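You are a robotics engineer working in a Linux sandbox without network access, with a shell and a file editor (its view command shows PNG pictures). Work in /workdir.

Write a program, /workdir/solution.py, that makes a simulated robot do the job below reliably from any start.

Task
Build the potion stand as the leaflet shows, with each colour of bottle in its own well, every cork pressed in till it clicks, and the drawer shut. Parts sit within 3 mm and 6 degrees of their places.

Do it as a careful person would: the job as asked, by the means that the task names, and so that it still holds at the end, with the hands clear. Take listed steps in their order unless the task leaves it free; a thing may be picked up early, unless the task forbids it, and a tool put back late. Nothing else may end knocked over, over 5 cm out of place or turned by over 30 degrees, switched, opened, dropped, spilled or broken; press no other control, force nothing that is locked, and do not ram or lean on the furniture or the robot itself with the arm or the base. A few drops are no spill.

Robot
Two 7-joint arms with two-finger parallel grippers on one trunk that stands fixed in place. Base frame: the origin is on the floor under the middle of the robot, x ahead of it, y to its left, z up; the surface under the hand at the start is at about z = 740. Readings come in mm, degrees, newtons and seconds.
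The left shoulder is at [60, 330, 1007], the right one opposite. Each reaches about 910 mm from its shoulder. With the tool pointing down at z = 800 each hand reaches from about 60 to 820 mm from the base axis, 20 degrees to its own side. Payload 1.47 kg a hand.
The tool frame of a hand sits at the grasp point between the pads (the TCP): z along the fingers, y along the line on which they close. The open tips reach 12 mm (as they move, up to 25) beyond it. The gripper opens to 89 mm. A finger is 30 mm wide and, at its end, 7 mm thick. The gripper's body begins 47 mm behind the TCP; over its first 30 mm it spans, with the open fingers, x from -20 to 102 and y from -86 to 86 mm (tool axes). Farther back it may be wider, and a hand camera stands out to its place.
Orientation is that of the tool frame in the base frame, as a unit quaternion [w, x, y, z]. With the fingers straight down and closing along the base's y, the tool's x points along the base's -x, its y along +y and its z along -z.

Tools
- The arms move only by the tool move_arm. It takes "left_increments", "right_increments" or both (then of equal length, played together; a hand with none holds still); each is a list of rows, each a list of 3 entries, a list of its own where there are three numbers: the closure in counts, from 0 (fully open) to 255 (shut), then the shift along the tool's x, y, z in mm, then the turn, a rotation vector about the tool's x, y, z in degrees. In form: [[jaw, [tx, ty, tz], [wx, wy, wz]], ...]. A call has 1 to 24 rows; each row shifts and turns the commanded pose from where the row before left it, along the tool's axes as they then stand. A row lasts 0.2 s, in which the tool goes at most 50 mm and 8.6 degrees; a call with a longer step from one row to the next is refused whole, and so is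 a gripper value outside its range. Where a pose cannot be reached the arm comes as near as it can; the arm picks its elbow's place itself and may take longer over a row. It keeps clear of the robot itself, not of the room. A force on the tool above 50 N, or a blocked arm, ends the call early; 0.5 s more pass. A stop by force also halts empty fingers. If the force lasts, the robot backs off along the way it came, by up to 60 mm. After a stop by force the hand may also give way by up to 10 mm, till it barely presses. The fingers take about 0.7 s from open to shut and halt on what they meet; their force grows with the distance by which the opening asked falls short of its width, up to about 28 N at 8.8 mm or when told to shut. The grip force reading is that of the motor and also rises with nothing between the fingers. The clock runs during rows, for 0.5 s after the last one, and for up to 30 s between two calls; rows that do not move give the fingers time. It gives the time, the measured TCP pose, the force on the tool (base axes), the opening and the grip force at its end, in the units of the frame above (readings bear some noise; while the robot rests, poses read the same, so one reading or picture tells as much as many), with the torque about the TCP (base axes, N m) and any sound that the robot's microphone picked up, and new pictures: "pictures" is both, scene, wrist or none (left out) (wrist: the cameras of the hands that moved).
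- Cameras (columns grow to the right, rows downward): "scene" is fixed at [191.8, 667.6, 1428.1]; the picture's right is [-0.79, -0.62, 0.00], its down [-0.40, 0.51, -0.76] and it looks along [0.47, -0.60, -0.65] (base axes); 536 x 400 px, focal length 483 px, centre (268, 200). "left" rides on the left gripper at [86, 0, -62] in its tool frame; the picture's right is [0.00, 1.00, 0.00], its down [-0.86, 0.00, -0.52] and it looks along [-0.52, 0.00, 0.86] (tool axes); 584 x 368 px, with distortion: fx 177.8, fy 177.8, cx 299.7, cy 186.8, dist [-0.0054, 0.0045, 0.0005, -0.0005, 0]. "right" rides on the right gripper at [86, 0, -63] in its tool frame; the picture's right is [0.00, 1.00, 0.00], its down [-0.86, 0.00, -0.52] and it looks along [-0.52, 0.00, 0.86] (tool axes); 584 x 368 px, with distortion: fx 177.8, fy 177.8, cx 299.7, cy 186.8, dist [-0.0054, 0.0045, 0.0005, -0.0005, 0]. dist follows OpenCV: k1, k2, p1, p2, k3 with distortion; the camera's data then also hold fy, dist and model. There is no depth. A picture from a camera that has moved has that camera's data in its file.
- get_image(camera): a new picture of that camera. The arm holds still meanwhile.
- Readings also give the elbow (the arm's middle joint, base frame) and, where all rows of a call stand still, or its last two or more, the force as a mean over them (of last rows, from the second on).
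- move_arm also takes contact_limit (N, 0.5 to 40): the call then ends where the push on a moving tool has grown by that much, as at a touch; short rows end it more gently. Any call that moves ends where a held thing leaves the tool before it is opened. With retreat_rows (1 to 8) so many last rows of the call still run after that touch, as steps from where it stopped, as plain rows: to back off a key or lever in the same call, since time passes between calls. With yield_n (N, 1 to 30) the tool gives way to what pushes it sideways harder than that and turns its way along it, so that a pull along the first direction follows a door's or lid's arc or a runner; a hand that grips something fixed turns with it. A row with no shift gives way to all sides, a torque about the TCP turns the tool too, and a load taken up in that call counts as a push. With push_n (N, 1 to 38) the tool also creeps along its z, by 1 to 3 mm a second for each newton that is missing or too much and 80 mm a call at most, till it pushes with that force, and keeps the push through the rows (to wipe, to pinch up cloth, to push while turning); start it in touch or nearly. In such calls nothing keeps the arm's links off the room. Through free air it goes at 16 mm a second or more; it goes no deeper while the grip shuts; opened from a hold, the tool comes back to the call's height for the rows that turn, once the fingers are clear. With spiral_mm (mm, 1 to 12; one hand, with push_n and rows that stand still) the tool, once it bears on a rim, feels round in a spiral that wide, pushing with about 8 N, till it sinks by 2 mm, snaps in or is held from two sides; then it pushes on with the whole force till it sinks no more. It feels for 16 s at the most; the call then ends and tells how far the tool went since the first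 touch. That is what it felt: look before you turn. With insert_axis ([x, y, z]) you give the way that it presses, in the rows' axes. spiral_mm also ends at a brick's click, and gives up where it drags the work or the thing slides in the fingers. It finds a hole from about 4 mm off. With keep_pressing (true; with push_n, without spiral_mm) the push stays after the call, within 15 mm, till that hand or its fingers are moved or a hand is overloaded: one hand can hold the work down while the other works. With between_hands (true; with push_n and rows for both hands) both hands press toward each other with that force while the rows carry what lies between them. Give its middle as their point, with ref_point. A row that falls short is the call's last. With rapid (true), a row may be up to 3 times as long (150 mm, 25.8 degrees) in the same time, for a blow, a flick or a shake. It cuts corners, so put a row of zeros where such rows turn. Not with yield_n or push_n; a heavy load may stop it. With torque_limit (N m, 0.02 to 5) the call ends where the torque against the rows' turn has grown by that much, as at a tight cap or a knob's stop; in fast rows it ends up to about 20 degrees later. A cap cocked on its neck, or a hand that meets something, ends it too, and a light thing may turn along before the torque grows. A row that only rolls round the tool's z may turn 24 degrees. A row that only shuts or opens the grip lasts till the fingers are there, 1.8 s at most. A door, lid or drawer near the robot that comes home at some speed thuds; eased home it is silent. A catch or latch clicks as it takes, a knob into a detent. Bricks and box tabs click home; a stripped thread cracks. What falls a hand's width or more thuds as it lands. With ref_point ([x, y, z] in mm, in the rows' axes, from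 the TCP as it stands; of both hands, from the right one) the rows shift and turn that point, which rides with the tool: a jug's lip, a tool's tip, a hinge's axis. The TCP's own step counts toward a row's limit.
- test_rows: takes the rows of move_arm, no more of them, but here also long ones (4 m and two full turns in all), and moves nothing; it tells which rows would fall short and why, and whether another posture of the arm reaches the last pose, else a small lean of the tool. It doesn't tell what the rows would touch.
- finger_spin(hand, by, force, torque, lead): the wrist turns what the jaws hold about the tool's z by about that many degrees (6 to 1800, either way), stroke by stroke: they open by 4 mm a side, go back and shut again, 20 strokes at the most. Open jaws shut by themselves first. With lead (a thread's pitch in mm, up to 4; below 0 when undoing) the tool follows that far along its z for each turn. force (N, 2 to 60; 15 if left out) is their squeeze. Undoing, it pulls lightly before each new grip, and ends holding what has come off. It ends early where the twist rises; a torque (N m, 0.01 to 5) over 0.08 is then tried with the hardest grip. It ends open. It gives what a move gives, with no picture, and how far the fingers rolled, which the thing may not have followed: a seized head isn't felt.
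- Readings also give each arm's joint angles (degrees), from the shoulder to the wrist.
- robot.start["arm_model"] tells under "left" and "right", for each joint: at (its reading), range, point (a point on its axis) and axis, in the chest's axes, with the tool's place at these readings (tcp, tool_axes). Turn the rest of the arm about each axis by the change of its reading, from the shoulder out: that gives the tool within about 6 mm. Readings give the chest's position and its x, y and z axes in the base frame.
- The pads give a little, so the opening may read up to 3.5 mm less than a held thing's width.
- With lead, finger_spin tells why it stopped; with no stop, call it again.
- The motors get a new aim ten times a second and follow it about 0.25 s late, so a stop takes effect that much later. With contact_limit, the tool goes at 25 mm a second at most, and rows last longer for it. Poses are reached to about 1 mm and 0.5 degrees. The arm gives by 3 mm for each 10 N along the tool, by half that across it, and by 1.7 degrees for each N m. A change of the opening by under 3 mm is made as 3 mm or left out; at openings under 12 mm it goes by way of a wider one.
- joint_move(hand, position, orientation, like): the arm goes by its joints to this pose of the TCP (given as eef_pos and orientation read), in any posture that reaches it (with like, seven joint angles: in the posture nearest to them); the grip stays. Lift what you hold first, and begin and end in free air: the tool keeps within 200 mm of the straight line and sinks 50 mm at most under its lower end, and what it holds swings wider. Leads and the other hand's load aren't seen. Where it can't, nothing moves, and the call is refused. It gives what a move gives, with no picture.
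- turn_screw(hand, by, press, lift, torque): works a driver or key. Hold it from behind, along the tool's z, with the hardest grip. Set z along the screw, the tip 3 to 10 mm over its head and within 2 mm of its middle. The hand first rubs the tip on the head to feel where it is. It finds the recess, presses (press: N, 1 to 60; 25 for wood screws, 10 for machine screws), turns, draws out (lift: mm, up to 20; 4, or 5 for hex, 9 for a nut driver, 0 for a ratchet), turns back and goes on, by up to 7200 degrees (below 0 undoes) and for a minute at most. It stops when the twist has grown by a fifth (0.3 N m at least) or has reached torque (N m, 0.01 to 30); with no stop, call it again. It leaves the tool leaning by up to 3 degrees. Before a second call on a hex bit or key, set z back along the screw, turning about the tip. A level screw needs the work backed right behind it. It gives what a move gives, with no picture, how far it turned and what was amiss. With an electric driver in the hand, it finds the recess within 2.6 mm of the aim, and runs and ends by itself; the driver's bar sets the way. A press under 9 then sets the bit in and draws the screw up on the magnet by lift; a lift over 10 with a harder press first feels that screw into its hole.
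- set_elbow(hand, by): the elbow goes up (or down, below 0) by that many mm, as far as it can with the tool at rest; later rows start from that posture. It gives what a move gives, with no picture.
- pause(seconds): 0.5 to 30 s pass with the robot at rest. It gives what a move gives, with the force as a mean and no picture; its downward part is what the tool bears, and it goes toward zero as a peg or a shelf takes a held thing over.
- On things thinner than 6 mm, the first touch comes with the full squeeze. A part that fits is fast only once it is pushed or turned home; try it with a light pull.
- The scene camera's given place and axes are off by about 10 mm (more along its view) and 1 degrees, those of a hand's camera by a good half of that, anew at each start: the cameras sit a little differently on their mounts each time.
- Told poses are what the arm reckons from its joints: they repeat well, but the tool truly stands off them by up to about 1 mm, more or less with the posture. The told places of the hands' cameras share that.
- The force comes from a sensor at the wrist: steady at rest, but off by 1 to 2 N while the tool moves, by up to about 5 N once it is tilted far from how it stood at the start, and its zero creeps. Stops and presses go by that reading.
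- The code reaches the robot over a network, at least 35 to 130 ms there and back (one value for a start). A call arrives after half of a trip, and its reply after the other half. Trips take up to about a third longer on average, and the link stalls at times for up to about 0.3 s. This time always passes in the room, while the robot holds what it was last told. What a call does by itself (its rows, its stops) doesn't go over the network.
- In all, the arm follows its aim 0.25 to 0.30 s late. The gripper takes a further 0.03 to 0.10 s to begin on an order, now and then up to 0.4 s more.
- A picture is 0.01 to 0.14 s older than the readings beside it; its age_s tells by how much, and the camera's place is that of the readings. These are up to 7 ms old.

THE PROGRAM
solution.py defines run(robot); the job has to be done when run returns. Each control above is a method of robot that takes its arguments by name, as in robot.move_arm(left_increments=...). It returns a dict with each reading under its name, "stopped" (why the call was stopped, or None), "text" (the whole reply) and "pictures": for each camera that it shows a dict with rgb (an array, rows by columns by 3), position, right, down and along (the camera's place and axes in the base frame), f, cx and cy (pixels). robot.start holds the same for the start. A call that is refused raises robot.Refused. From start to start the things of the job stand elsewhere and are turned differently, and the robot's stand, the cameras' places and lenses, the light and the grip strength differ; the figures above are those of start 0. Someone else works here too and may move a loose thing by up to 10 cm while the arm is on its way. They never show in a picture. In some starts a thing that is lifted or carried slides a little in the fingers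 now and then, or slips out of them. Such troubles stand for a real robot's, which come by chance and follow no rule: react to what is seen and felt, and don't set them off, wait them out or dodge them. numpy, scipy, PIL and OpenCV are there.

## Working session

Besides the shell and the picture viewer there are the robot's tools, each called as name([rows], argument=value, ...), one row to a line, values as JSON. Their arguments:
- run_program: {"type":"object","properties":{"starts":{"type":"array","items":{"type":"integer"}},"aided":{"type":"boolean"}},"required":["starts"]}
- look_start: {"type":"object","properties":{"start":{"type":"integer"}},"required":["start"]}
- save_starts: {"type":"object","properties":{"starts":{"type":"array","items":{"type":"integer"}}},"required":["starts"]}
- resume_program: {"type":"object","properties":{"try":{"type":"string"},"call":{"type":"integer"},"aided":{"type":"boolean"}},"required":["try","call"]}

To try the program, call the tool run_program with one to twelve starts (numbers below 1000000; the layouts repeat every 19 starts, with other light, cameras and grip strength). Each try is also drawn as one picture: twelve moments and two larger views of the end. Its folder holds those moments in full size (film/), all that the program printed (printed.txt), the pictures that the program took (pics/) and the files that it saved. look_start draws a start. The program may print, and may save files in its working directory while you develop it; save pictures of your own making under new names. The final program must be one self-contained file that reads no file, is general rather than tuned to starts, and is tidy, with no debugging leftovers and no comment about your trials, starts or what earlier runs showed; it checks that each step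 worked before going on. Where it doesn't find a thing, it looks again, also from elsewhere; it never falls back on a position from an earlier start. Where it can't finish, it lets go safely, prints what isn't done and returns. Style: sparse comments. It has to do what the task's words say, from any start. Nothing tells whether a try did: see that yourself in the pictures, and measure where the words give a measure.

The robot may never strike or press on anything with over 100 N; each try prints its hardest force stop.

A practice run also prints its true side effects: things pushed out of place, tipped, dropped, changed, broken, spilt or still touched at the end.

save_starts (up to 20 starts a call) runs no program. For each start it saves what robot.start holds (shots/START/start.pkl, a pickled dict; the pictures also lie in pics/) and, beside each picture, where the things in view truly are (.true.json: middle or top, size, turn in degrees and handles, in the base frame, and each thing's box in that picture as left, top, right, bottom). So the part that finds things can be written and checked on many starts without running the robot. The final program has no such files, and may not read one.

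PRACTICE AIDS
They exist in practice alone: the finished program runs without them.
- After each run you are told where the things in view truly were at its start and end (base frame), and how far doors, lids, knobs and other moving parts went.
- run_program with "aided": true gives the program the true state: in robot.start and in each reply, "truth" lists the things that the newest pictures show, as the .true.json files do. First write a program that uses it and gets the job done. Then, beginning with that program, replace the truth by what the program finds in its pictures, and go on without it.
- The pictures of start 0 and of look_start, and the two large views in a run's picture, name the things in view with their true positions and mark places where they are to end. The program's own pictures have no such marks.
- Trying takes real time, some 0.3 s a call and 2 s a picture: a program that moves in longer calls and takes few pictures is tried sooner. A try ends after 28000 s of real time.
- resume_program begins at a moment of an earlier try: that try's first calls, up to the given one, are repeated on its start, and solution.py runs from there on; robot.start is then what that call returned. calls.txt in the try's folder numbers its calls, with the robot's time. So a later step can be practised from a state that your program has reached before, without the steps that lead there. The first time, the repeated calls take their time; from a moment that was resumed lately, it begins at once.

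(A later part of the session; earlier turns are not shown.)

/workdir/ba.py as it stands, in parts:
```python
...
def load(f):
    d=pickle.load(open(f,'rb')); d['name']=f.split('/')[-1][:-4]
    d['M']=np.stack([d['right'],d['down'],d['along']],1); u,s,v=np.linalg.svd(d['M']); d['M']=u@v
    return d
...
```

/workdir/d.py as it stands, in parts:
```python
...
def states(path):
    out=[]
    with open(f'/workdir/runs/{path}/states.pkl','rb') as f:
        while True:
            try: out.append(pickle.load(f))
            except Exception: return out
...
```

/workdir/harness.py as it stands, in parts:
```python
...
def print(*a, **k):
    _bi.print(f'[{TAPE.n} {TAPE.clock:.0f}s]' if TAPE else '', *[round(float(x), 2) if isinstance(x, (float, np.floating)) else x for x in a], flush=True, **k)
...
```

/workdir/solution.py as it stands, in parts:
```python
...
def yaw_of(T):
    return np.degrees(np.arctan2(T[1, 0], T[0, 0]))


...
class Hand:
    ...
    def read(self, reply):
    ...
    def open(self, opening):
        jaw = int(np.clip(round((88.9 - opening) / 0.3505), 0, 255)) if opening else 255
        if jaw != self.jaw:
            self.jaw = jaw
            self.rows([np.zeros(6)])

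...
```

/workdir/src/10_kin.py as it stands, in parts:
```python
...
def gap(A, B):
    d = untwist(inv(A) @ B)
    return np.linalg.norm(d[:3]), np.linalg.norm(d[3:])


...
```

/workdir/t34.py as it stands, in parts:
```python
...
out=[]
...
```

```bash
cd /workdir && sed -n 300,545p src/80_build.py; cat harness.py; cat d.py
```

```text
    def approach(self, stance, pose, q):
        self.stance = stance
        self.make_room(stance.hand, stance.q)
        self.travel(stance.hand, pose, q)

    def pick(self, thing, stance):
        hand, grip = stance.hand, stance.grip
        hold, nominal = inv(thing.pose) @ stance.pose, inv(thing.pose) @ stance.at @ grip.pose
        log("pick", thing.name, tell(stance))
        hand.open(stance.opening)
        self.approach(stance, stance.off, stance.q[1])
        self.confirm(thing, self.look(hand))
        goal = thing.pose @ hold
        if box_gap(placed(hand.boxes(stance.opening, grip.width), goal), stance.obstacles) < -0.5:
            raise Trouble(f"the {thing.name} lies otherwise than was thought")
        hand.go(goal @ shift(z=-32))
        if not hand.line(goal, contact_limit=6) and gap(hand.pose, goal)[0] > 4:
            hand.line(goal @ shift(z=-45))
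            thing.lost = True
            raise Trouble(f"the fingers met something at the {thing.name}")
        hand.open(0)
        log("closed", hand.opening, grip.width, untwist(inv(goal) @ hand.pose), *sound(hand))
        if not max(grip.width - 4, 0.3 * grip.width) < hand.opening < grip.width + 2.5:
            hand.open(stance.opening + 4)
            hand.line(goal @ shift(z=-45))
            thing.lost = True
            raise Trouble(f"the fingers missed the {thing.name}")
        slip = untwist(inv(thing.pose @ nominal) @ hand.pose) * (1, 0, 1, 0, 1, 0)
        thing.pose = hand.pose @ inv(grip.pose @ twist(slip))
        hand.take(thing)
        hand.go(moved(hand.aimed, stance.way), 6)

    def release(self, stance):
        hand = stance.hand
        hand.let_go()
        hand.open(stance.opening)
        hand.go(hand.aimed @ shift(z=-45), 10)

    def set_down(self, stance):
        hand, thing = stance.hand, stance.hand.load
        log("set down", tell(stance), stance.at[:3, 3])
        goal = stance.at @ inv(hand.grip)
        self.approach(stance, moved(goal, stance.way), stance.q[2])
        hand.line(moved(goal, -3 * UP), 2.5, contact_limit=2.5)
        self.release(stance)
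        thing.lost = True

    def insert(self, stance):
        """Lines the held part up by eye, then feels for its seat with light touches."""
        hand, thing = stance.hand, stance.hand.load
        log("insert", tell(stance))
        variant, out, engaged = inv(self.goal(thing)[0]) @ stance.at, unit(stance.way), self.engagement(thing)

        def final():
            return self.goal(thing)[0] @ variant @ inv(hand.grip)

        before = moved(final(), stance.way)
        higher = self.straight(hand, stance.q[2], before, moved(before, 15 * UP), hand.boxes(), stance.obstacles, 0)
        self.approach(stance, *((before, stance.q[2]) if higher is None else (moved(before, 15 * UP), higher)))
        for attempt in range(6):
            if attempt % 2 == 0:
                self.watch(self.other(hand), thing, final(), afresh=attempt > 0)
            if not self.measure(thing):
                self.watch(self.other(hand), thing, final())
                self.measure(thing)
            for _ in range(3):
                if box_gap(placed(hand.boxes(), final()), self.around_seat(thing)) < -1:
                    raise Trouble(f"the {thing.name} has shifted too far in the fingers")
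                hover = moved(final(), (engaged + 4) * out)
                distance, angle = gap(hand.pose, hover)
                if distance < 2.5 and angle < 1.5:
                    break
                if distance > 8:
                    hand.go(moved(hover, 7 * out), 5, contact_limit=6)
                hand.line(hover, 3, contact_limit=4)
                self.measure(thing)
            if self.feel(hand, final(), out, engaged, attempt):
                if not self.measure(thing) or self.deep_enough(thing, inv(variant), out):
                    return
            hand.go(moved(hand.aimed, (engaged + 4 - (hand.aimed - final())[:3, 3] @ out) * out), 5)
        raise Trouble(f"the {thing.name} won't go in")

    def deep_enough(self, thing, variant, out):
        short = (carry(thing.pose @ variant, JOINTS[thing.shape]) - carry(self.goal(thing)[0], JOINTS[thing.shape])) @ out
        log("short", short)
        return short.max() < 3

    def feel(self, hand, goal, out, level, attempt):
        """Light touches on a widening spiral; whatever depth one of them gains is kept for the next."""
        thing = hand.load
        part, top = goal @ hand.grip, level
        for k in range(6):
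            radius, angle = (0.22 + 0.07 * attempt) * np.sqrt(k), 2.4 * (k + 6 * attempt)
            a, b, c = radius * np.array([np.cos(angle), np.sin(angle), 0.5 * np.sin(2.2 * angle)])
            nudged = part @ twist((0, a, b / 2, 0, 0, 0) if thing is self.drawer else (a, b, 0, 0, 0, c)) @ inv(hand.grip)
            hand.go(moved(nudged, (level + 3) * out))
            if hand.line(moved(nudged, 1.0 * out), 0.95, contact_limit=2 if thing is self.drawer else 3):
                hand.line(moved(nudged, -1.5 * out), 1, contact_limit=5)
            log("peck", untwist(inv(part) @ thing.pose), hand.force, bool(hand.stopped), *sound(hand))
            level = min(top, (hand.pose[:3, 3] - goal[:3, 3]) @ out)
            if level < min(2.2, top - 1):
                return True
        return False

    def shove(self, thing, out, room):
        """Pushes a part home with the shut fingers; says if it clicked."""
        options = [s for hand, grip in product(self.hands, PUSHES[thing.shape])
                   for s in stances(hand, grip, thing.shape, self.target(thing), room * out, self.around_seat(thing), [2])]
        _, stance = best_stance(sorted(options, key=lambda s: s.cost), 4)
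        if stance is None:
            raise Trouble(f"no way to push the {thing.name}")
        hand, clicks = stance.hand, stance.hand.clicks
        log("shove", tell(stance))
        hand.open(0)
        self.approach(stance, moved(stance.pose, room * out), stance.q[2])
        if thing is self.drawer:
            hand.line(moved(stance.pose, -0.7 * out), 2, contact_limit=10)
            log("pushed", hand.pose[:3, 3] - stance.pose[:3, 3], hand.force, hand.stopped, sound(hand))
        elif not hand.line(moved(stance.pose, -6 * out), 2, contact_limit=3) and gap(hand.pose, stance.pose)[0] < 7:
            log("touch", hand.pose[:3, 3] - stance.pose[:3, 3], hand.force, sound(hand))
            hand.press(-out, 46)
        hand.go(moved(stance.pose, 12 * out))
        hand.go(hand.aimed @ shift(z=-35))
        hand.open(30)
        return hand.clicks > clicks

    # -------------------------------------------------------------- the steps

    def move_aside(self, thing):
        detour = self.detour(thing)
        if detour:
            self.pick(thing, detour.pick)
            self.set_down(detour.put)
        return detour is not None

    def held_stance(self, hand, poses, way, obstacles):
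        """The best stance for putting the held part at one of these poses, gripped as it is."""
        tips = inv(hand.grip) @ shift(z=tip_reach(hand.width))
        options = [Stance(hand, Grip(tips, hand.width, 0, True), at, way, obstacles, (9, 4)) for at in poses]
        return best_stance(sorted([s for s in options if s.cost < np.inf], key=lambda s: s.cost))[1]

    def advance(self, thing):
        """Takes a part one stage nearer to its seat."""
        holder = next((h for h in self.hands if h.load), None)
        if holder:
            goal, way = self.goal(thing)
            put = self.held_stance(holder, alike(thing.shape, goal), way, self.around_seat(thing))
            if put is None or holder.load is not thing:
                return self.put_away(holder)
            return self.seat(thing, put)
        if thing.placed:
            return self.settle(thing)
        if thing.shape is CORK:
            self.choose_cork(thing)
        missing = [t for t in self.parts if t.lost and t.pose is not None] + [thing] * thing.lost
        if missing:
            return self.seek(missing[-1])
        hindering = self.in_the_way(thing) + (list(self.shut_in()) if thing.shape not in ROUND else [])
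        if any(self.move_aside(t) for t in hindering):
            return None
        plan = self.plan(thing)
        if plan.pick:
            self.pick(thing, plan.pick)
            return self.seat(thing, plan.put)
        near = [t for t in self.loose() if t is not thing and box_gap(t.boxes(), thing.boxes(), 61) < 60]
        if not self.move_aside(thing) and not any(self.move_aside(t) for t in sorted(
                near, key=lambda t: box_gap(t.boxes(), thing.boxes(), 61))[:2]):
            thing.lost, thing.tries = True, thing.tries + 3
            raise Trouble(f"no grip for the {thing.name}")
        return None

    def choose_cork(self, cork):
        """Any cork fits any bottle: takes the handiest of those that lie about."""
        corks = [c for c in self.loose() if c.shape is CORK]
        if corks:
            best = min(corks, key=lambda c: self.plan(cork, c.pose, [c]).cost)
            cork.pose, cork.lost, best.pose, best.lost = best.pose, best.lost, cork.pose, cork.lost

    def put_away(self, hand):
        thing = hand.load
        poses = [T for poses in self.free_places(thing) for pose in poses for T in
                 ([pose @ spin("z", a) for a in range(0, 360, 30)] if thing.shape in ROUND else [pose])]
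        stance = self.held_stance(hand, poses, 30 * UP, self.obstacles([thing]))
        if stance is None:
            raise Trouble(f"no place to set the {thing.name} down")
        self.set_down(stance)

    def seat(self, thing, stance):
        self.insert(stance)
        self.release(stance)
        thing.pose, thing.placed = self.goal(thing)[0], True

    def sits(self, thing):
        error = untwist(inv(self.target(thing)) @ thing.pose)
        log("sits", thing.name, error)
        return np.linalg.norm(error[:3]) < 2.2 and np.linalg.norm(error[3:5]) < 5

    def settle(self, thing):
        """Pushes a part home where it needs that, and checks that it sits."""
        if thing is self.drawer:
            self.shove(thing, -self.base.pose[:3, 0], 36)
        if thing.shape is CORK and self.shove(thing, UP, 14):
            thing.pose, thing.done = self.target(thing), True
            return
        for hand in None, *self.hands:
            if hand:
                self.watch(hand, thing)
            seen = self.measure(thing)
            if seen and self.sits(thing):
                thing.done = thing.shape is not CORK
                thing.tries += 2 * (not thing.done)
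                return
        thing.placed, thing.lost = seen and thing is self.drawer, not seen
        raise Trouble(f"the {thing.name} doesn't sit right")

    def finish(self, thing):
        while not thing.done and thing.tries < 12 and all(host.done for host in thing.hosts):
            thing.tries, self.stance = thing.tries + 1, None
            try:
                self.advance(thing)
            except Trouble as trouble:
                print(trouble)
                log("TROUBLE", trouble)
                if self.stance:
                    self.stance.hand.failures.append(self.stance.pose)

    def build(self):
        self.calibrate()
        self.take_stock()
        for thing in self.parts:
            self.finish(thing)
        for hand in self.hands:
            if hand.load:
                with suppress(Trouble):
                    self.put_away(hand)
        self.park(*self.hands, *self.hands)
        print("not done:", [t.name for t in self.parts if not t.done])


def run(robot):
    Builder(robot).build()


# ================= development harness (not part of the final program)
import pickle as _pk, json as _js, os as _os, time as _tm, copy as _cp, traceback as _tb
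np.set_printoptions(precision=2, suppress=True, linewidth=170, legacy="1.25")
def _pack(r):
    if not isinstance(r, dict) or not r.get('pictures'): return r
    return dict(r, pictures={k: dict(p, rgb=cv2.imencode('.png', p['rgb'])[1]) for k, p in r['pictures'].items()})
def _unpack(r):
    if not isinstance(r, dict) or not r.get('pictures'): return r
    return dict(r, pictures={k: dict(p, rgb=cv2.imdecode(p['rgb'], 1)) for k, p in r['pictures'].items()})
def _load(path):
    out = []
    with open(path + '/log.pkl', 'rb') as f:
        while True:
            try: out.append(_pk.load(f))
            except Exception: return out
class EndOfLog(BaseException): pass
class _Refused(Exception): pass
class Tape:
    """Replays a log up to a call, then goes on with the live robot, recording."""
    def __init__(s, robot=None, path=None, upto=None):
        s.robot, s.n, s.clock = robot, 0, 0
        s.Refused = robot.Refused if robot else _Refused
        s.old = _load(path) if path else []
        if upto is not None: s.old = s.old[:upto + 1]
        s.start = _unpack(s.old[0]) if s.old else robot.start
        s.f = open('log.pkl', 'wb') if robot else None
        s.put(_pack(s.start))
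    def put(s, x):
        if s.f: _pk.dump(x, s.f); s.f.flush()
    def __getattr__(s, name):
        def call(**kw):
            s.n += 1
            if s.n < len(s.old):
                nm, k0, r = s.old[s.n]
                if nm != name or k0.get('hand', k0.get('camera')) != kw.get('hand', kw.get('camera')): raise EndOfLog(f'call {s.n}: log has {nm}, program wants {name}')
                s.put((nm, k0, r)); r = _unpack(r)
            elif s.robot is None: raise EndOfLog(f'end of log at {s.n}')
            else:
                try: r = getattr(s.robot, name)(**kw)
                except s.Refused as e: r = str(e)
                s.put((name, kw, _pack(r)))
            if isinstance(r, str): raise s.Refused(r)
            s.clock = r.get('clock', s.clock)
            return r
        return call
import builtins as _bi
TAPE = None
def print(*a, **k):
    _bi.print(f'[{TAPE.n} {TAPE.clock:.0f}s]' if TAPE else '', *[round(float(x), 2) if isinstance(x, (float, np.floating)) else x for x in a], flush=True, **k)
_LOG = None
def log(*a):
    global _LOG
    f = lambda x: round(float(x), 2) if isinstance(x, (float, np.floating)) else x.round(1) if isinstance(x, np.ndarray) else x
    if TAPE and TAPE.robot:
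        _LOG = _LOG or open('trace.txt', 'w')
        _bi.print(f'[{TAPE.n} {TAPE.clock:.0f}s]', *map(f, a), file=_LOG, flush=True)
    else: _bi.print(*map(f, a))
def sound(hand):
    return [l for l in hand.text.splitlines() if not l.startswith(("left", "right", "chest", "clock", "stopped in row"))]
def tell(s):
    z = s.pose[:3, 2]
    return f"{s.hand.side[0]} tilt{np.degrees(np.arccos(min(1, -z[2]))):.0f} az{np.degrees(np.arctan2(z[1], z[0])):.0f} cam{s.pose[2, 0]:.1f} room{s.room:.1f} +{s.opening - s.grip.width:.0f}"
_run = run
def run(robot):
    global TAPE
    cfg = _js.load(open('/workdir/devcfg.json'))
    resumed = robot.start.get('clock', 0) > 0
    TAPE = Tape(robot, '/workdir/runs/' + cfg['try'] if resumed else None, cfg['call'] if resumed else None)
    if _os.path.exists('/workdir/hook.py'): exec(open('/workdir/hook.py').read(), globals())
    t = _tm.time()
    try: _run(TAPE)
    except BaseException: _bi.print(_tb.format_exc())
    print('real time', _tm.time() - t, 'cpu', _tm.process_time())
_views = []
_om, _ol = Builder.measure, World.look
def _look(s, h):
    v = _ol(s, h); _views.append(v); del _views[:-2]
    _snap(s, 'look', h.side, _state(s), [])
    return v
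def _state(s): return [(t.name, None if t.pose is None else t.pose.copy(), t.lost, t.placed) for t in s.things]
def _snap(s, kind, name, pre, wob):
    if TAPE and TAPE.robot:
        with open('states.pkl', 'ab') as f:
            _pk.dump(dict(kind=kind, n=TAPE.n, thing=name, pre=pre, post=_state(s), wob=wob, white=[h.white for h in s.hands],
                          hands=[(h.pose, h.q, h.opening, h.mount.x, h.load and h.load.name, h.width) for h in s.hands]), f)
def _measure(s, thing, *a, **k):
    pre = _state(s)
    try: return _om(s, thing, *a, **k)
    finally: _snap(s, 'measure', thing and thing.name, pre, [v.wobble.x for v in _views])
World.look, Builder.measure = _look, _measure
"""All dev helpers in one namespace: exec(open('d.py').read())"""
exec(open('/workdir/dev.py').read())
exec(compile(open('/workdir/harness.py').read(),'harness.py','exec'))
import io,contextlib,os
def stock(path,fresh=False):
    path='/workdir/runs/'+path; c=path+'/stock.pkl'; b=Builder(Tape(None,path))
    if fresh or not os.path.exists(c):
        b.calibrate(); V=b.take_stock()
        pickle.dump(([(t.pose,t.lost) for t in b.things],[(h.mount.x,h.white) for h in b.hands]),open(c,'wb'))
    P,H=pickle.load(open(c,'rb'))[-2:]
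    for t,p in zip(b.things,P): t.pose,t.lost=p
    for h,p in zip(b.hands,H): h.mount.x,h.white=getattr(p[0],'x',p[0]),p[1]
    return b
def replay(path,upto=None,quiet=True):
    """Replays a run up to a call; returns the Builder and the views taken."""
    seen=[]; keep=[]
    o1,o2=World.look,Builder.__init__
    def look(s,h): v=o1(s,h); seen.append(v); v.n=s.robot.n; return v
    def init(s,r): keep.append(s); o2(s,r)
    World.look,Builder.__init__=look,init
    try:
        with contextlib.redirect_stdout(io.StringIO() if quiet else sys.stdout): _run(Tape(None,'/workdir/runs/'+path,upto))
    except (EndOfLog,Trouble) as e: print(e)
    World.look,Builder.__init__=o1,o2
    return keep[0],seen
_logs={}
def getlog(path):
    if path not in _logs: _logs[path]=_load('/workdir/runs/'+path)
    return _logs[path]
def states(path):
    out=[]
    with open(f'/workdir/runs/{path}/states.pkl','rb') as f:
        while True:
            try: out.append(pickle.load(f))
            except Exception: return out
def at(path,n,when='post',kind=None):
    """Builder, thing and views at the last measure/look up to call n."""
    S=[s for s in states(path) if s['n']<=n and kind in (None,s['kind'])][-1]; L=getlog(path); n=S['n']
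    class R: start=_unpack(L[0]); Refused=_Refused
    b=Builder(R); by={t.name:t for t in b.things}
    for t,(nm,p,l,pl) in zip(b.things,S[when]): t.pose,t.lost,t.placed,t.done=p,l,pl,pl
    for h,(p,q,o,m,ld,w),wh in zip(b.hands,S['hands'],S['white']):
        h.pose,h.aimed,h.q,h.opening,h.mount.x,h.width,h.white=p,p,q,o,m,w,wh
        if ld: h.load,h.grip=by[ld],inv(p)@by[ld].pose
    V=[]
    for k,w in zip((n-1,n),S['wob']) if S['kind']=='measure' else [(n,np.zeros(6))]:
        h=getattr(b,L[k][1]['camera'])
        v=View(_unpack(L[k][2])['pictures'][h.side],h.mount,joined(h.own_blockers(h.pose),grown(b.other(h).solid(),1))); v.white=h.white
        if when=='post': v.wobble.x=w
        V.append(v)
    return b,by.get(S['thing']),V
```

```bash
cd /workdir; cat dev.py; cat calls.py tr.sh t35.py t31.py; ls runs | tail -30; nproc; free -g
```

```text
import glob,pickle,json,time,sys
for _f in sorted(glob.glob('/workdir/src/*.py')): exec(compile(open(_f).read(),_f,'exec'))
np.set_printoptions(precision=2,suppress=True,linewidth=170)
def draw(view,items,scale=3,crop=True,gamma=0.7,others=None,reach=1.5,pad=25,flip=True):
    im=(255*(np.clip(view.image,0,255)/255)**gamma).astype(np.uint8)[:,:,::-1]
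    im=cv2.resize(im,None,fx=scale,fy=scale,interpolation=cv2.INTER_CUBIC); U=[]
    for k,(sh,T) in enumerate(items):
        o=joined(*[placed(grown(s.boxes,.6),t) for j,(s,t) in enumerate(items) if j!=k],*([] if others is None else [others]))
        P,uv,n,b,l=view.outline(sh,T,o)
        if not len(P): continue
        off,st=view.edges(uv,n,b,reach); U.append(uv)
        for p,a,s in zip(uv,off,st):
            cv2.circle(im,tuple(np.rint(((p+.5)*scale-.5)*16).astype(int)),16 if scale>2 else 10,(0,255,0) if s>.2 and abs(a)<.5 else (0,255,255) if s>.2 else (0,0,255),-1,cv2.LINE_AA,4)
    if crop and U:
        U=np.concatenate(U); a=(np.maximum(U.min(0)-pad,0)*scale).astype(int); b=((U.max(0)+pad)*scale).astype(int); im=im[a[1]:b[1],a[0]:b[0]]
    return np.ascontiguousarray(im[::-1,::-1] if flip and view.size[0]==584 else im)
def pack(ims,W=1900,name='/workdir/v/a.png'):
    out=np.zeros((9000,W,3),np.uint8); x=y=h=0
    for im in ims:
        im=im[:,:W]
        if x+im.shape[1]>W: x=0;y+=h+4;h=0
        out[y:y+im.shape[0],x:x+im.shape[1]]=im; x+=im.shape[1]+4; h=max(h,im.shape[0])
    cv2.imwrite(name,out[:y+h])
def label(im,t): cv2.putText(im,str(t),(3,14),0,0.5,(0,0,255),1); return im
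exec(open('/workdir/d.py').read())
L=getlog(sys.argv[1])
for n in range(int(sys.argv[2]),int(sys.argv[3])+1):
    nm,k,r=L[n]
    if nm=='get_image': continue
    if isinstance(r,str): _bi.print(n,nm,'REFUSED',r[:150]); continue
    sd=k.get('hand') or next((s for s in ('left','right') if s+'_increments' in k),None)
    if sd is None: continue
    f=lambda a:' '.join(f'{x:.0f}' for x in a)
    ex=[l[:110] for l in r['text'].splitlines() if not l.startswith(('left','right','chest','clock','stops so'))]
    _bi.print(n,f"{r['clock']:.0f}s",nm[:5],sd[0],len(k.get(sd+'_increments',[])),'p',f(r[sd+'_eef_pos']),'F',f(r[sd+'_wrist_force']),'o',r[sd+'_opening'],'q',f(r[sd+'_joint angles']),*ex)
#!/bin/sh
# tr.sh RUN [from-call] [to-call] : compact trace
awk -v a=${2:-0} -v b=${3:-99999} '{n=substr($1,2)+0} n>=a && n<=b' /workdir/runs/$1/trace.txt | sed -E 's/ +/ /g; s/\[ /[/g; s/ \]/]/g; s/-0\. /0 /g; s/-0\.\]/0]/g; s/([0-9])\. /\1 /g; s/([0-9])\.\]/\1]/g' | cut -c1-170
exec(open('d.py').read())
run=sys.argv[1]; name=sys.argv[2]; ims=[]
ns=list(map(int,sys.argv[4:]))
later=[s for s in states(run) if s['n']>ns[-1]][0]['post']
for n in ns:
    b,_,V=at(run,n,'post','look'); th=[t for t in b.things if t.name==name][0]
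    T=[p for nm,p,_,_ in later if nm==name][0]
    ims.append(label(draw(V[0],[(th.shape,T)],scale=float(sys.argv[3]),crop=False),n))
pack(ims,1800)
exec(open('d.py').read())
run=sys.argv[1]; ims=[]
for n in map(int,sys.argv[3:]):
    b,th,V=at(run,n,'post','measure')
    for v in V:
        items=[(th.shape,th.pose)]+[(h.shape,h.pose) for h in th.hosts]
        ims.append(label(draw(v,items,scale=int(sys.argv[2]),others=b.solids([th,*th.hosts]),pad=22),n))
pack(ims,1500)
009_start13
009_start5
009_start7
010_start5
011_start5
012_start5
013_start4
013_start9
014_start9
015_start9
016_start1
016_start4
017_start1
017_start2
017_start3
017_start4
018_start2
018_start4
019_start10
019_start2
019_start6
020_start0
020_start2
020_start3
020_start5
020_start7
020_start8
021_start3
022_start3
023_start3
2
               total        used        free      shared  buff/cache   available
Mem:               3           0           3           0           0           3
Swap:              0           0           0
```

```bash
cd /workdir && cat runs/023_start3/printed.txt | cut -c1-220 | head -60; cat runs/021_start3/printed.txt | cut -c1-200 | head -40
```

```text
0.8 [481.5 223.5 863.8] [0.4, 0.3, -0.8] [  8.1   7.9  -1.9 125.3  21.4  57.9  50.9] []
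    ["{'name': 'potion stand base', 'centre': [514.0, 27.0, 757.0], 'size': [170.0, 120.0, 22.0], 'yaw': -98.0, 'til"]
2.1 [482.5 162.9 889.9] [0.0, -0.5, -1.2] [ 12.2   3.9   6.5 125.6   8.3  52.6 -10. ] []
    ["{'name': 'potion stand base', 'centre': [514.0, 27.0, 757.0], 'size': [170.0, 120.0, 22.0], 'yaw': -98.0, 'til"]
2.0 [474.8  89.7 926.3] [-0.4, -0.4, -1.4] [ 17.1   0.   14.1 125.8  -4.1  47.6 -71.8] []
    ["{'name': 'potion stand base', 'centre': [514.0, 27.0, 757.0], 'size': [170.0, 120.0, 22.0], 'yaw': -98.0, 'til"]
2.1 [446.8   5.6 973. ] [-0.5, -0.3, -1.2] [  39.4   -4.     4.3  126.   -16.8   42.9 -133.3] []
    ["{'name': 'potion stand base', 'centre': [514.0, 27.0, 757.0], 'size': [170.0, 120.0, 22.0], 'yaw': -98.0, 'til"]
2.2 [475.1  90.1 926.6] [-0.2, -0.9, -1.1] [ 31.7   0.2  -0.5 125.4  -4.   48.2 -72.2] []
    ["{'name': 'potion stand base', 'centre': [514.0, 27.0, 757.0], 'size': [170.0, 120.0, 22.0], 'yaw': -98.0, 'til"]
2.1 [482.7 164.3 889.2] [0.0, -0.3, -1.1] [ 25.1   4.   -6.6 125.6   9.   52.7 -10.9] []
    ["{'name': 'potion stand base', 'centre': [514.0, 27.0, 757.0], 'size': [170.0, 120.0, 22.0], 'yaw': -98.0, 'til"]
2.2 [482.1 223.4 863.2] [0.3, 0.4, -1.3] [  8.7   8.1  -2.6 125.   21.6  58.   50.8] []
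    ["{'name': 'potion stand base', 'centre': [514.0, 27.0, 757.0], 'size': [170.0, 120.0, 22.0], 'yaw': -98.0, 'til"]
2.8 [480.  128.2 906.4] [0.1, -0.5, -1.3] [ 15.1   2.1  10.  125.4   1.9  50.6 -40.6] []
    ["{'name': 'potion stand base', 'centre': [514.0, 27.0, 757.0], 'size': [170.0, 120.0, 22.0], 'yaw': -98.0, 'til"]
2.6 [446.9   5.  972.3] [-0.2, -0.6, -1.8] [  38.7   -3.9    5.   126.1  -16.9   42.6 -133.1] []
    ["{'name': 'potion stand base', 'centre': [514.0, 27.0, 757.0], 'size': [170.0, 120.0, 22.0], 'yaw': -98.0, 'til"]
2.8 [480.5 129.  906.6] [-0.3, -0.8, -1.1] [ 28.1   2.   -3.3 125.7   2.6  50.3 -41.5] []
    ["{'name': 'potion stand base', 'centre': [514.0, 27.0, 757.0], 'size': [170.0, 120.0, 22.0], 'yaw': -98.0, 'til"]
2.8 [481.3 222.9 863.6] [0.2, 0.4, -1.2] [ 12.    8.   -5.9 125.3  22.2  58.   50.5] []
    ["{'name': 'potion stand base', 'centre': [514.0, 27.0, 757.0], 'size': [170.0, 120.0, 22.0], 'yaw': -98.0, 'til"]
3.0 [481.3 224.2 864.1] [0.5, 0.2, -0.8] [  8.    7.8  -1.9 125.4  21.3  57.8  51. ] []
    ["{'name': 'potion stand base', 'centre': [514.0, 27.0, 757.0], 'size': [170.0, 120.0, 22.0], 'yaw': -98.0, 'til"]
0.9 [481.3 224.  863.8] [0.5, 0.2, -0.8] [  8.    7.9  -1.9 125.3  21.3  57.9  51. ] []
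    ["{'name': 'potion stand base', 'centre': [514.0, 27.0, 757.0], 'size': [170.0, 120.0, 22.0], 'yaw': -98.0, 'til"]
4.4 [447.8   5.2 972.4] [-0.3, -0.4, -1.4] [  37.9   -3.9    5.7  126.   -16.5   42.6 -133.7] []
    ["{'name': 'potion stand base', 'centre': [514.0, 27.0, 757.0], 'size': [170.0, 120.0, 22.0], 'yaw': -98.0, 'til"]
right [ 519.9 -130.   924.6] [-0.2, 0.1, -0.1] [-0.06, -0.06, 0.01] [  1.7   9.5   1.9 124.7  65.1  63.8  52.9] []
left [482.9 188.5 878.3] [-0.1, 0.0, -1.1] [-0.03, 0.02, -0.01] [ 10.4   5.7   3.2 125.2  13.6  55.   14.2] []
left [483.  169.8 886.6] [0.5, -0.5, -1.3] [0.05, 0.08, -0.03] [ 11.7   4.1   5.7 125.9  10.1  52.7  -4.6] []
left [482.4 159.8 891.8] [-0.2, 0.2, -1.1] [-0.04, 0.01, -0.02] [ 12.3   3.6   6.8 125.7   8.3  52.4 -13.8] []
left [482.3 149.3 896.8] [0.1, -0.4, -1.2] [0.04, 0.01, -0.02] [ 13.1   3.1   8.  125.5   6.1  51.8 -22.7] []
left [481.5 138.6 901.7] [0.0, -0.2, -1.1] [0.0, 0.02, -0.01] [ 13.8   2.5   9.2 125.6   4.3  50.9 -32.1] []
left [481.2 127.9 907.3] [0.1, -0.3, -1.2] [0.03, 0.03, -0.01] [ 14.6   2.1  10.2 125.4   2.5  50.5 -41.7] []
left [479.6 116.5 912.9] [0.1, -0.5, -1.2] [0.06, 0.02, -0.02] [ 15.4   1.3  11.3 125.8   0.6  49.3 -50.6] []
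left [478.  105.2 919.1] [-0.2, -0.7, -1.4] [0.1, -0.05, 0.0] [ 16.2   0.7  12.4 125.8  -1.2  48.6 -60. ] []
left [473.4  81.2 931.3] [-0.1, -0.3, -1.5] [0.04, -0.03, -0.01] [ 18.   -0.5  14.2 125.9  -4.4  46.9 -79. ] []
left [481.4 128.  907.2] [-0.1, -0.5, -1.3] [0.06, 0.0, 0.0] [ 14.3   2.   10.5 125.6   2.4  50.1 -41.4] []
left [483.1 169.5 886.8] [0.1, -0.5, -1.2] [0.05, 0.04, -0.02] [ 11.1   4.3   6.2 125.6  10.1  53.   -4.5] []
left [481.4 223.8 863.4] [0.2, 0.3, -1.5] [-0.1, 0.08, -0.01] [  7.1   8.1  -1.  125.1  21.3  58.1  51. ] []
right [ 520.2 -198.6  924.8] [-0.2, 0.2, -0.3] [-0.04, -0.06, 0.0] [ -3.6  10.   -2.5 123.5  60.1  70.8  49.8] []
1
right_joint angles: [-3.7, 9.9, -2.5, 123.6, 60.1, 70.8, 49.8]
right_elbow: [161.9, -339.0, 1287.0]
chest position: [0.1, 0.2, 1007.0]
chest axes: [[1.0, 0.0, 0.0], [0.0, 1.0, 0.0], [0.0, 0.0, 1.0]]
```

```bash
cd /workdir && cat > t40.py <<'E'
exec(open('d.py').read())
for s in states('020_start3'):
    if s['kind']=='measure' and s['n']<=372:
        T=s['post'][1][1]; _bi.print(s['n'],s['thing'],T[:3,3].round(1),round(yaw_of(T),1))
E
python t40.py | tail -12; python calls.py 020_start3 360 376; ./tr.sh 020_start3 340 380; cat solution.py | head -50
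```

```text
246 sign [508.1  25.6 760.5] -4.6
278 drawer [507.4  25.1 759.5] -4.6
282 drawer [507.8  25.4 759.7] -4.5
295 drawer [511.5  26.5 759.8] -6.6
298 drawer [511.4  26.7 759.8] -6.5
301 drawer [511.5  26.8 759.9] -6.6
312 drawer [513.6  27.4 759.7] -7.9
324 drawer [513.6  27.4 759.7] -7.8
345 yellow bottle [514.   26.1 759.8] -7.8
349 yellow bottle [514.3  26.  759.5] -7.8
354 yellow bottle [514.2  25.9 759.5] -8.0
358 yellow bottle [514.2  25.8 759.7] -7.9
360 537s move_ l 4 p 440 48 981 F -0 -0 -1 o 39.7 q 19 -12 20 132 -9 42 -142
361 542s joint l 0 p 490 236 830 F 0 0 -0 o 39.7 q 7 13 -2 125 23 54 48
364 544s move_ l 1 p 487 231 818 F 0 0 -0 o 39.7 q 8 14 -2 126 23 52 47
365 546s move_ l 2 p 481 222 788 F 0 0 -0 o 39.7 q 8 17 -1 128 25 47 46
366 547s move_ l 1 p 482 222 788 F 0 -0 -0 o 23.7 q 8 17 -1 128 25 47 46
367 548s move_ l 5 p 482 222 814 F 0 0 -1 o 23.7 q 8 14 -1 127 24 51 48
368 551s joint r 0 p 231 -560 1087 F 0 -0 -0 o 30.1 q -55 -37 1 130 0 88 -54
370 554s move_ l 2 p 482 222 864 F 0 0 -1 o 23.7 q 8 8 -2 125 21 58 51
371 558s joint l 0 p 448 5 974 F 0 2 2 o 23.7 q 32 -4 11 126 -16 42 -134 heard: thud
373 561s move_ l 4 p 520 8 922 F -0 8 12 o 23.7 q 29 10 9 119 -19 35 -136
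374 562s move_ l 1 p 523 9 928 F -1 5 5 o 23.7 q 28 9 9 120 -19 34 -137 stopped in row 1 (left hand): the force on the tool passed its limit at 50 N (the readings are from after the 
375 563s move_ l 1 p 524 8 928 F -1 13 22 o 23.7 q 29 9 8 119 -20 34 -136
376 564s move_ l 1 p 523 9 926 F 2 22 38 o 23.7 q 29 9 8 119 -20 34 -135
[341 514s] watch 2.29 [8 24.8 0 103.2 49.8 83.6 -42.7]
[345 520s] part [78 0 0 0 0 0 0]
[345 520s] measure 0.74 1996 0.79 85 [0.6 -0.9 0.6 0 0 -0.1] [2.4 0.4 -0.2 -0.4 -1.4 0.1]
[349 523s] part [62 62 61 37 41 42 37]
[349 523s] measure 0.74 1904 0.61 107 [0.3 0 0.6 0 0 -0.1] [-0.1 -0.7 0.3 0.2 1.2 -0.2]
[352 529s] peck [0.4 -0.5 -0.5 -0.1 -0.1 0.1] [-0.6 -0.2 1.8] False
[354 529s] part [67 66 67 32 41 43 27]
[354 529s] measure 0.74 1888 0.67 77 [0.2 0 0.7 0 0.1 -0.2] [-0.5 0.1 -0.3 -0.6 -0.5 0.2]
[354 529s] short [0]
[358 532s] part [69 69 69]
[358 532s] measure 0.74 1916 0.7 112 [0.3 0 0.6 0 0.1 0.1] [0.5 0 -0.4 0.2 -0.2 0.1]
[358 532s] sits yellow bottle [0.5 0 -0.3 0.2 -0.1 -0.1]
[358 532s] pick pink bottle l tilt20 az-122 cam-0.3 room7.4 +16
[363 543s] confirm 0.74 89 [-0.3 -1.1 0.2 0.1 0 0]
[366 547s] closed 23.7 23.2 [-0.1 -0.2 0.2 -0.1 -0.1 0.2]
[367 548s] insert l tilt20 az-8 cam-0.3 room1.5 +9
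[373 561s] TROUBLE the left hand didn't get to its place (out of reach)
[373 561s] insert l tilt20 az-8 cam-0.3 room1.2 +9
[374 562s] TROUBLE the left hand didn't get to its place (stopped in row 1 (left hand): the force on the tool passed its limit at 50 N (the readings are from after the st
[374 562s] insert l tilt20 az-8 cam-0.3 room1.2 +9
[375 563s] TROUBLE the left hand didn't get to its place (out of reach)
[375 563s] insert l tilt20 az-8 cam-0.3 room1.2 +9
[376 564s] TROUBLE the left hand didn't get to its place (out of reach)
[376 564s] insert l tilt20 az-8 cam-0.3 room1.2 +9
[377 565s] TROUBLE the left hand didn't get to its place (stopped in row 1 (left hand): the force on the tool passed its limit at 61 N (the readings are from after the st
[377 565s] insert l tilt20 az-8 cam-0.3 room1.2 +9
[378 566s] TROUBLE the left hand didn't get to its place (out of reach)
[378 566s] insert l tilt20 az-8 cam-0.3 room1.2 +9
[379 566s] TROUBLE the left hand didn't get to its place (out of reach)
[379 566s] insert l tilt20 az-8 cam-0.3 room1.2 +9
[380 568s] TROUBLE the left hand didn't get to its place (stopped in row 1 (left hand): the force on the tool passed its limit at 60 N (the readings are from after the st
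[380 568s] insert l tilt20 az-8 cam-0.3 room1.2 +9
from contextlib import suppress
from functools import cache, cached_property
from itertools import islice, product

import cv2
import numpy as np
from scipy.spatial.transform import Rotation


# ---------------------------------------------------------------- frames

def turn(axis, degrees):
    v = np.eye(3)["xyz".index(axis)] if isinstance(axis, str) else np.asarray(axis, float)
    return Rotation.from_rotvec(v * np.radians(degrees)).as_matrix()


def frame(p=(0, 0, 0), R=None):
    T = np.eye(4)
    T[:3, 3] = p
    if R is not None:
        T[:3, :3] = R
    return T


def shift(x=0.0, y=0.0, z=0.0):
    return frame((x, y, z))


def spin(axis, degrees):
    return frame(R=turn(axis, degrees))


def inv(T):
    return frame(-T[:3, :3].T @ T[:3, 3], T[:3, :3].T)


def carry(T, P):
    return np.asarray(P, float) @ T[:3, :3].T + T[:3, 3]


def twist(x):
    return frame(x[:3], Rotation.from_rotvec(np.radians(x[3:6])).as_matrix())


def untwist(T):
    return np.r_[T[:3, 3], np.degrees(Rotation.from_matrix(T[:3, :3]).as_rotvec())]


def gap(A, B):
    d = untwist(inv(A) @ B)
```

```bash
cd /workdir && grep -l -E "slipped|left the tool|leaves" runs/*/printed.txt; grep -h -E "slipped" runs/*/printed.txt | sort | uniq -c | head -20; cat > t41.py <<'E'
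exec(open('d.py').read())
import glob
for p in sorted(glob.glob('runs/0[12]*_start*/states.pkl')):
    run=p.split('/')[1]; out=[]; picks=0; last=None
    for s in states(run):
        if s['kind']!='measure' or not s['thing']: continue
        held=[h for h in s['hands'] if h[4]==s['thing']]
        if not held: continue
        a=[x for x in s['pre'] if x[0]==s['thing']][0][1]; b=[x for x in s['post'] if x[0]==s['thing']][0][1]
        if s['thing']!=last: picks+=1; last=s['thing']
        d,g=gap(a,b)
        if d>5 or g>6: out.append(f"#{picks}@{s['n']} {s['thing'][:14]} {d:.0f}mm {g:.0f}d")
    _bi.print(run,picks,out[:8])
E
python t41.py
```

```text
runs/019_start10/printed.txt
runs/020_start3/printed.txt
runs/020_start5/printed.txt
runs/020_start7/printed.txt
      1 [181 301s] the three-well shelf slipped out of the left hand
      1 [186 311s] the two-well shelf slipped out of the right hand
      1 [221 376s] the two-well shelf slipped out of the right hand
      1 [257 388s] the drawer slipped out of the right hand
016_start1 6 []
016_start4 8 []
017_start1 16 []
017_start2 0 []
017_start3 15 ['#14@805 cork of the gr 24mm 1d', '#15@943 cork of the re 25mm 1d']
017_start4 16 []
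018_start2 10 []
018_start4 16 ['#15@678 cork of the re 14mm 5d']
019_start10 3 []
019_start2 9 []
019_start6 15 ['#13@596 cork of the pi 23mm 1d', '#13@600 cork of the pi 24mm 1d', '#13@610 cork of the pi 5mm 1d', '#13@679 cork of the pi 1mm 8d', '#14@778 cork of the gr 23mm 3d', '#14@782 cork of the gr 22mm 7d', '#14@786 cork of the gr 22mm 2d', '#14@793 cork of the gr 11mm 1d']
020_start0 16 []
020_start2 16 []
020_start3 9 []
020_start5 9 ['#3@220 two-well shelf 6mm 0d']
020_start7 10 ['#10@560 cork of the re 3mm 15d']
020_start8 16 ['#13@713 cork of the pi 2mm 8d']
```

```bash
cd /workdir; ./tr.sh 020_start8 0 100 | grep -E "found|stock"; ./tr.sh 020_start8 270 420 | grep -v -E "part \[|peck" | head -50; python - <<'E'
import json
d=json.load(open('/workdir/shots/8/pics/000_scene.true.json'))
for t in (d if isinstance(d,list) else d.get('things',d)):
    if 'drawer' in t['name']: print(t)
E
```

```text
[69 115s] stock [0.85, 0.89, 0.75, 0.81, 0.84, 0.88, 0.77] [440.4 -63.2 745.5]
[69 115s] found drawer [301.9 -151.3 745.7] [0 0 1] 0.79 0.39
[69 115s] found yellow bottle [242 137.2 745.6] [0 0 1] 0.73 0.5
[69 115s] found pink bottle [354.6 311.1 740.1] [0 0 1] 0.65 0.48
[69 115s] found green bottle [477.7 197.1 745.8] [0 0 1] 0.76 0.51
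[69 115s] found red bottle [291.1 128.6 745.6] [0 0 1] 0.74 0.46
[69 115s] found blue bottle [253.5 300.7 752.3] [0 1 0] 0.62 0.43
[69 115s] found cork of the yellow bottle [529.8 258.4 753.1] [-0.8 0.7 0] 0.65 0.52
[69 115s] found cork of the pink bottle [372.4 45.4 752.5] [0.1 1 0] 0.67 0.51
[69 115s] found cork of the green bottle [353 17.3 752.8] [0.5 -0.9 0] 0.62 0.46
[69 115s] found cork of the red bottle [485.1 272.4 753.1] [0 1 0] 0.63 0.46
[69 115s] found cork of the blue bottle [404.4 224.3 751.2] [1 -0.3 -0.1] 0.54 0.43
[271 448s] measure 0.81 1119 0.88 132 [-0.2 0.3 0.7 -0.1 0 0] [0 0.3 0.7 0.3 -0.2 -0.1]
[271 448s] short [0.1 -0.1]
[275 451s] measure 0.84 1113 0.79 221 [-0.1 0.3 0.7 -0.1 0 0.1] [0 -0.3 -0.2 0.2 0.1 0.3]
[275 451s] sits sign [0.2 -0.2 -0.2 0.2 0.1 0.1]
[275 451s] pick drawer l tilt0 az-49 cam-0.0 room8.0 +16
[276 453s] roam left False False
[284 467s] confirm 0.09 205 [-0.9 0 0 -0.1 -0.1 0]
[284 467s] confirm 0.45 225 [-17.7 6.2 0.2 0.1 -0.6 -0.8]
[284 467s] TROUBLE the drawer isn't where it was
[295 487s] found drawer [293.2 -92.5 745.1] [-0.1 0 1] 0.55 0.2
[295 487s] pick drawer l tilt6 az15 cam-0.0 room8.0 +16
[303 510s] confirm 0.5 209 [-0.5 0.2 -0.3 -0.6 0.2 0.6]
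[303 510s] confirm 0.67 239 [0.8 9.7 -0.6 -1.7 0.6 0.1]
[306 514s] closed 4.1 3.8 [0.7 0 -0.2 -0.1 0.2 -0.3]
[307 515s] insert l tilt0 az-73 cam0.0 room8.0 +9
[309 518s] watch 3.45 [7.9 30.1 0 92 23.5 85.1 -143.9]
[313 523s] measure 0.77 1111 0.75 394 [0.6 -0.2 0.1 0 0 0.1] [0.4 -0.7 -2.9 0.1 0.6 0]
[317 527s] measure 0.8 968 0.81 288 [0.1 -0.1 0.4 0 0 -0.1] [0.4 -0.3 0 0.3 0 0]
[322 535s] measure 0.8 937 0.73 146 [-0.2 0 0.5 0 0.1 -0.1] [-0.1 0 -0.1 0 -0.2 0.3]
[322 535s] short [-1 -1]
[324 539s] shove l tilt35 az1 cam-0.6 room8.0 +2
[330 550s] pushed [1.3 -0.4 0] [0.6 0.5 0] None []
[335 553s] measure 0.74 965 0.61 164 [-0.1 -0.1 0.1 0 0 -0.1] [18.4 -0.9 -1.3 0 -0.2 0]
[335 553s] sits drawer [-8.4 -1.3 0 0 0 0]
[335 553s] watch 3.62 [62.3 6.3 0 154.9 44.5 -25.1 -82.2]
[340 560s] measure 0.74 1645 0.71 260 [-0.1 0 0.5 0 0.1 -0.1] [-3.1 1 0.5 0 0.1 0]
[340 560s] sits drawer [-11.5 -0.2 0.3 0 0 0]
[340 560s] watch 3.17 [43.1 33.3 0 69.6 -10.2 110.7 -17.6]
[346 570s] measure 0.76 1616 0.65 252 [-0.2 0 0.6 0 0 0] [-0.1 0.2 0 0 0 0]
[346 570s] sits drawer [-11.5 -0.1 0.1 0 0 0]
[346 570s] TROUBLE the drawer doesn't sit right
[346 570s] shove l tilt35 az1 cam0.6 room8.0 +2
[347 572s] roam left False False
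[356 592s] pushed [1.2 -0.1 0.6] [0.5 0.5 0] None []
[361 595s] measure 0.78 572 0.59 233 [-0.1 0.1 0.3 0 0.1 0.1] [0.4 0.2 -0.2 0 0.1 0.1]
[361 595s] sits drawer [-11.2 -0.2 0 0 0 0.1]
[361 595s] watch 5.14 [82 30.1 0 146.9 61.9 -56.4 72.1]
[369 605s] measure 0.71 1046 0.67 203 [0.1 -0.1 0.6 0 0 -0.1] [-0.2 -0.1 0.2 0 -0.1 0.1]
[369 605s] sits drawer [-11.4 -0.3 0 0 0 -0.1]
[369 605s] watch 2.81 [-9.9 -2.5 0 146.6 73.3 57.9 133.3]
[373 613s] measure 0.71 1908 0.7 311 [0 -0.2 0.8 0 0 -0.1] [0.1 -0.3 0.3 -0.1 0.1 0]
[373 613s] sits drawer [-11.2 -0.5 0.2 0 0.1 0.1]
[373 613s] TROUBLE the drawer doesn't sit right
[373 613s] shove r tilt20 az1 cam-0.3 room8.0 +2
[384 638s] pushed [1.1 -0.3 -1.3] [0.5 0.6 -0.2] None []
[389 641s] measure 0.67 267 0.69 136 [-0.4 0.2 0.3 0 0 0.1] [-0.4 0.6 -0.5 0 -0.2 -0.2]
[389 641s] sits drawer [-11.1 0.1 0.1 0 0 -0.3]
[389 641s] watch 3.97 [-2.9 22.3 0 136 -91 -52.3 -63.1]
[395 649s] measure 0.67 1187 0.7 278 [-0.1 -0.2 0.7 0 0.1 -0.2] [-0.2 -0.1 0.3 0 0.2 0]
[395 649s] sits drawer [-11.2 0 0.3 0.1 0.1 0.1]
{'name': 'herb drawer', 'centre': [308.0, -152.0, 762.0], 'size': [117.0, 60.0, 32.0], 'yaw': 84.0, 'tilt': 0, 'foot_top_z': [746.0, 778.0], 'box': [192, 220, 244, 286]}
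```

```bash
cd /workdir && python - <<'E'
exec(open('d.py').read())
_bi.print([(s['n'],s['thing']) for s in states('020_start8') if 280<s['n']<305 and s['kind']=='look'])
E
rm -f v/a.png; python t35.py 020_start8 drawer 1.5 289 295 303
```

```text
[(284, 'left'), (292, 'right'), (295, 'right'), (303, 'left')]
```

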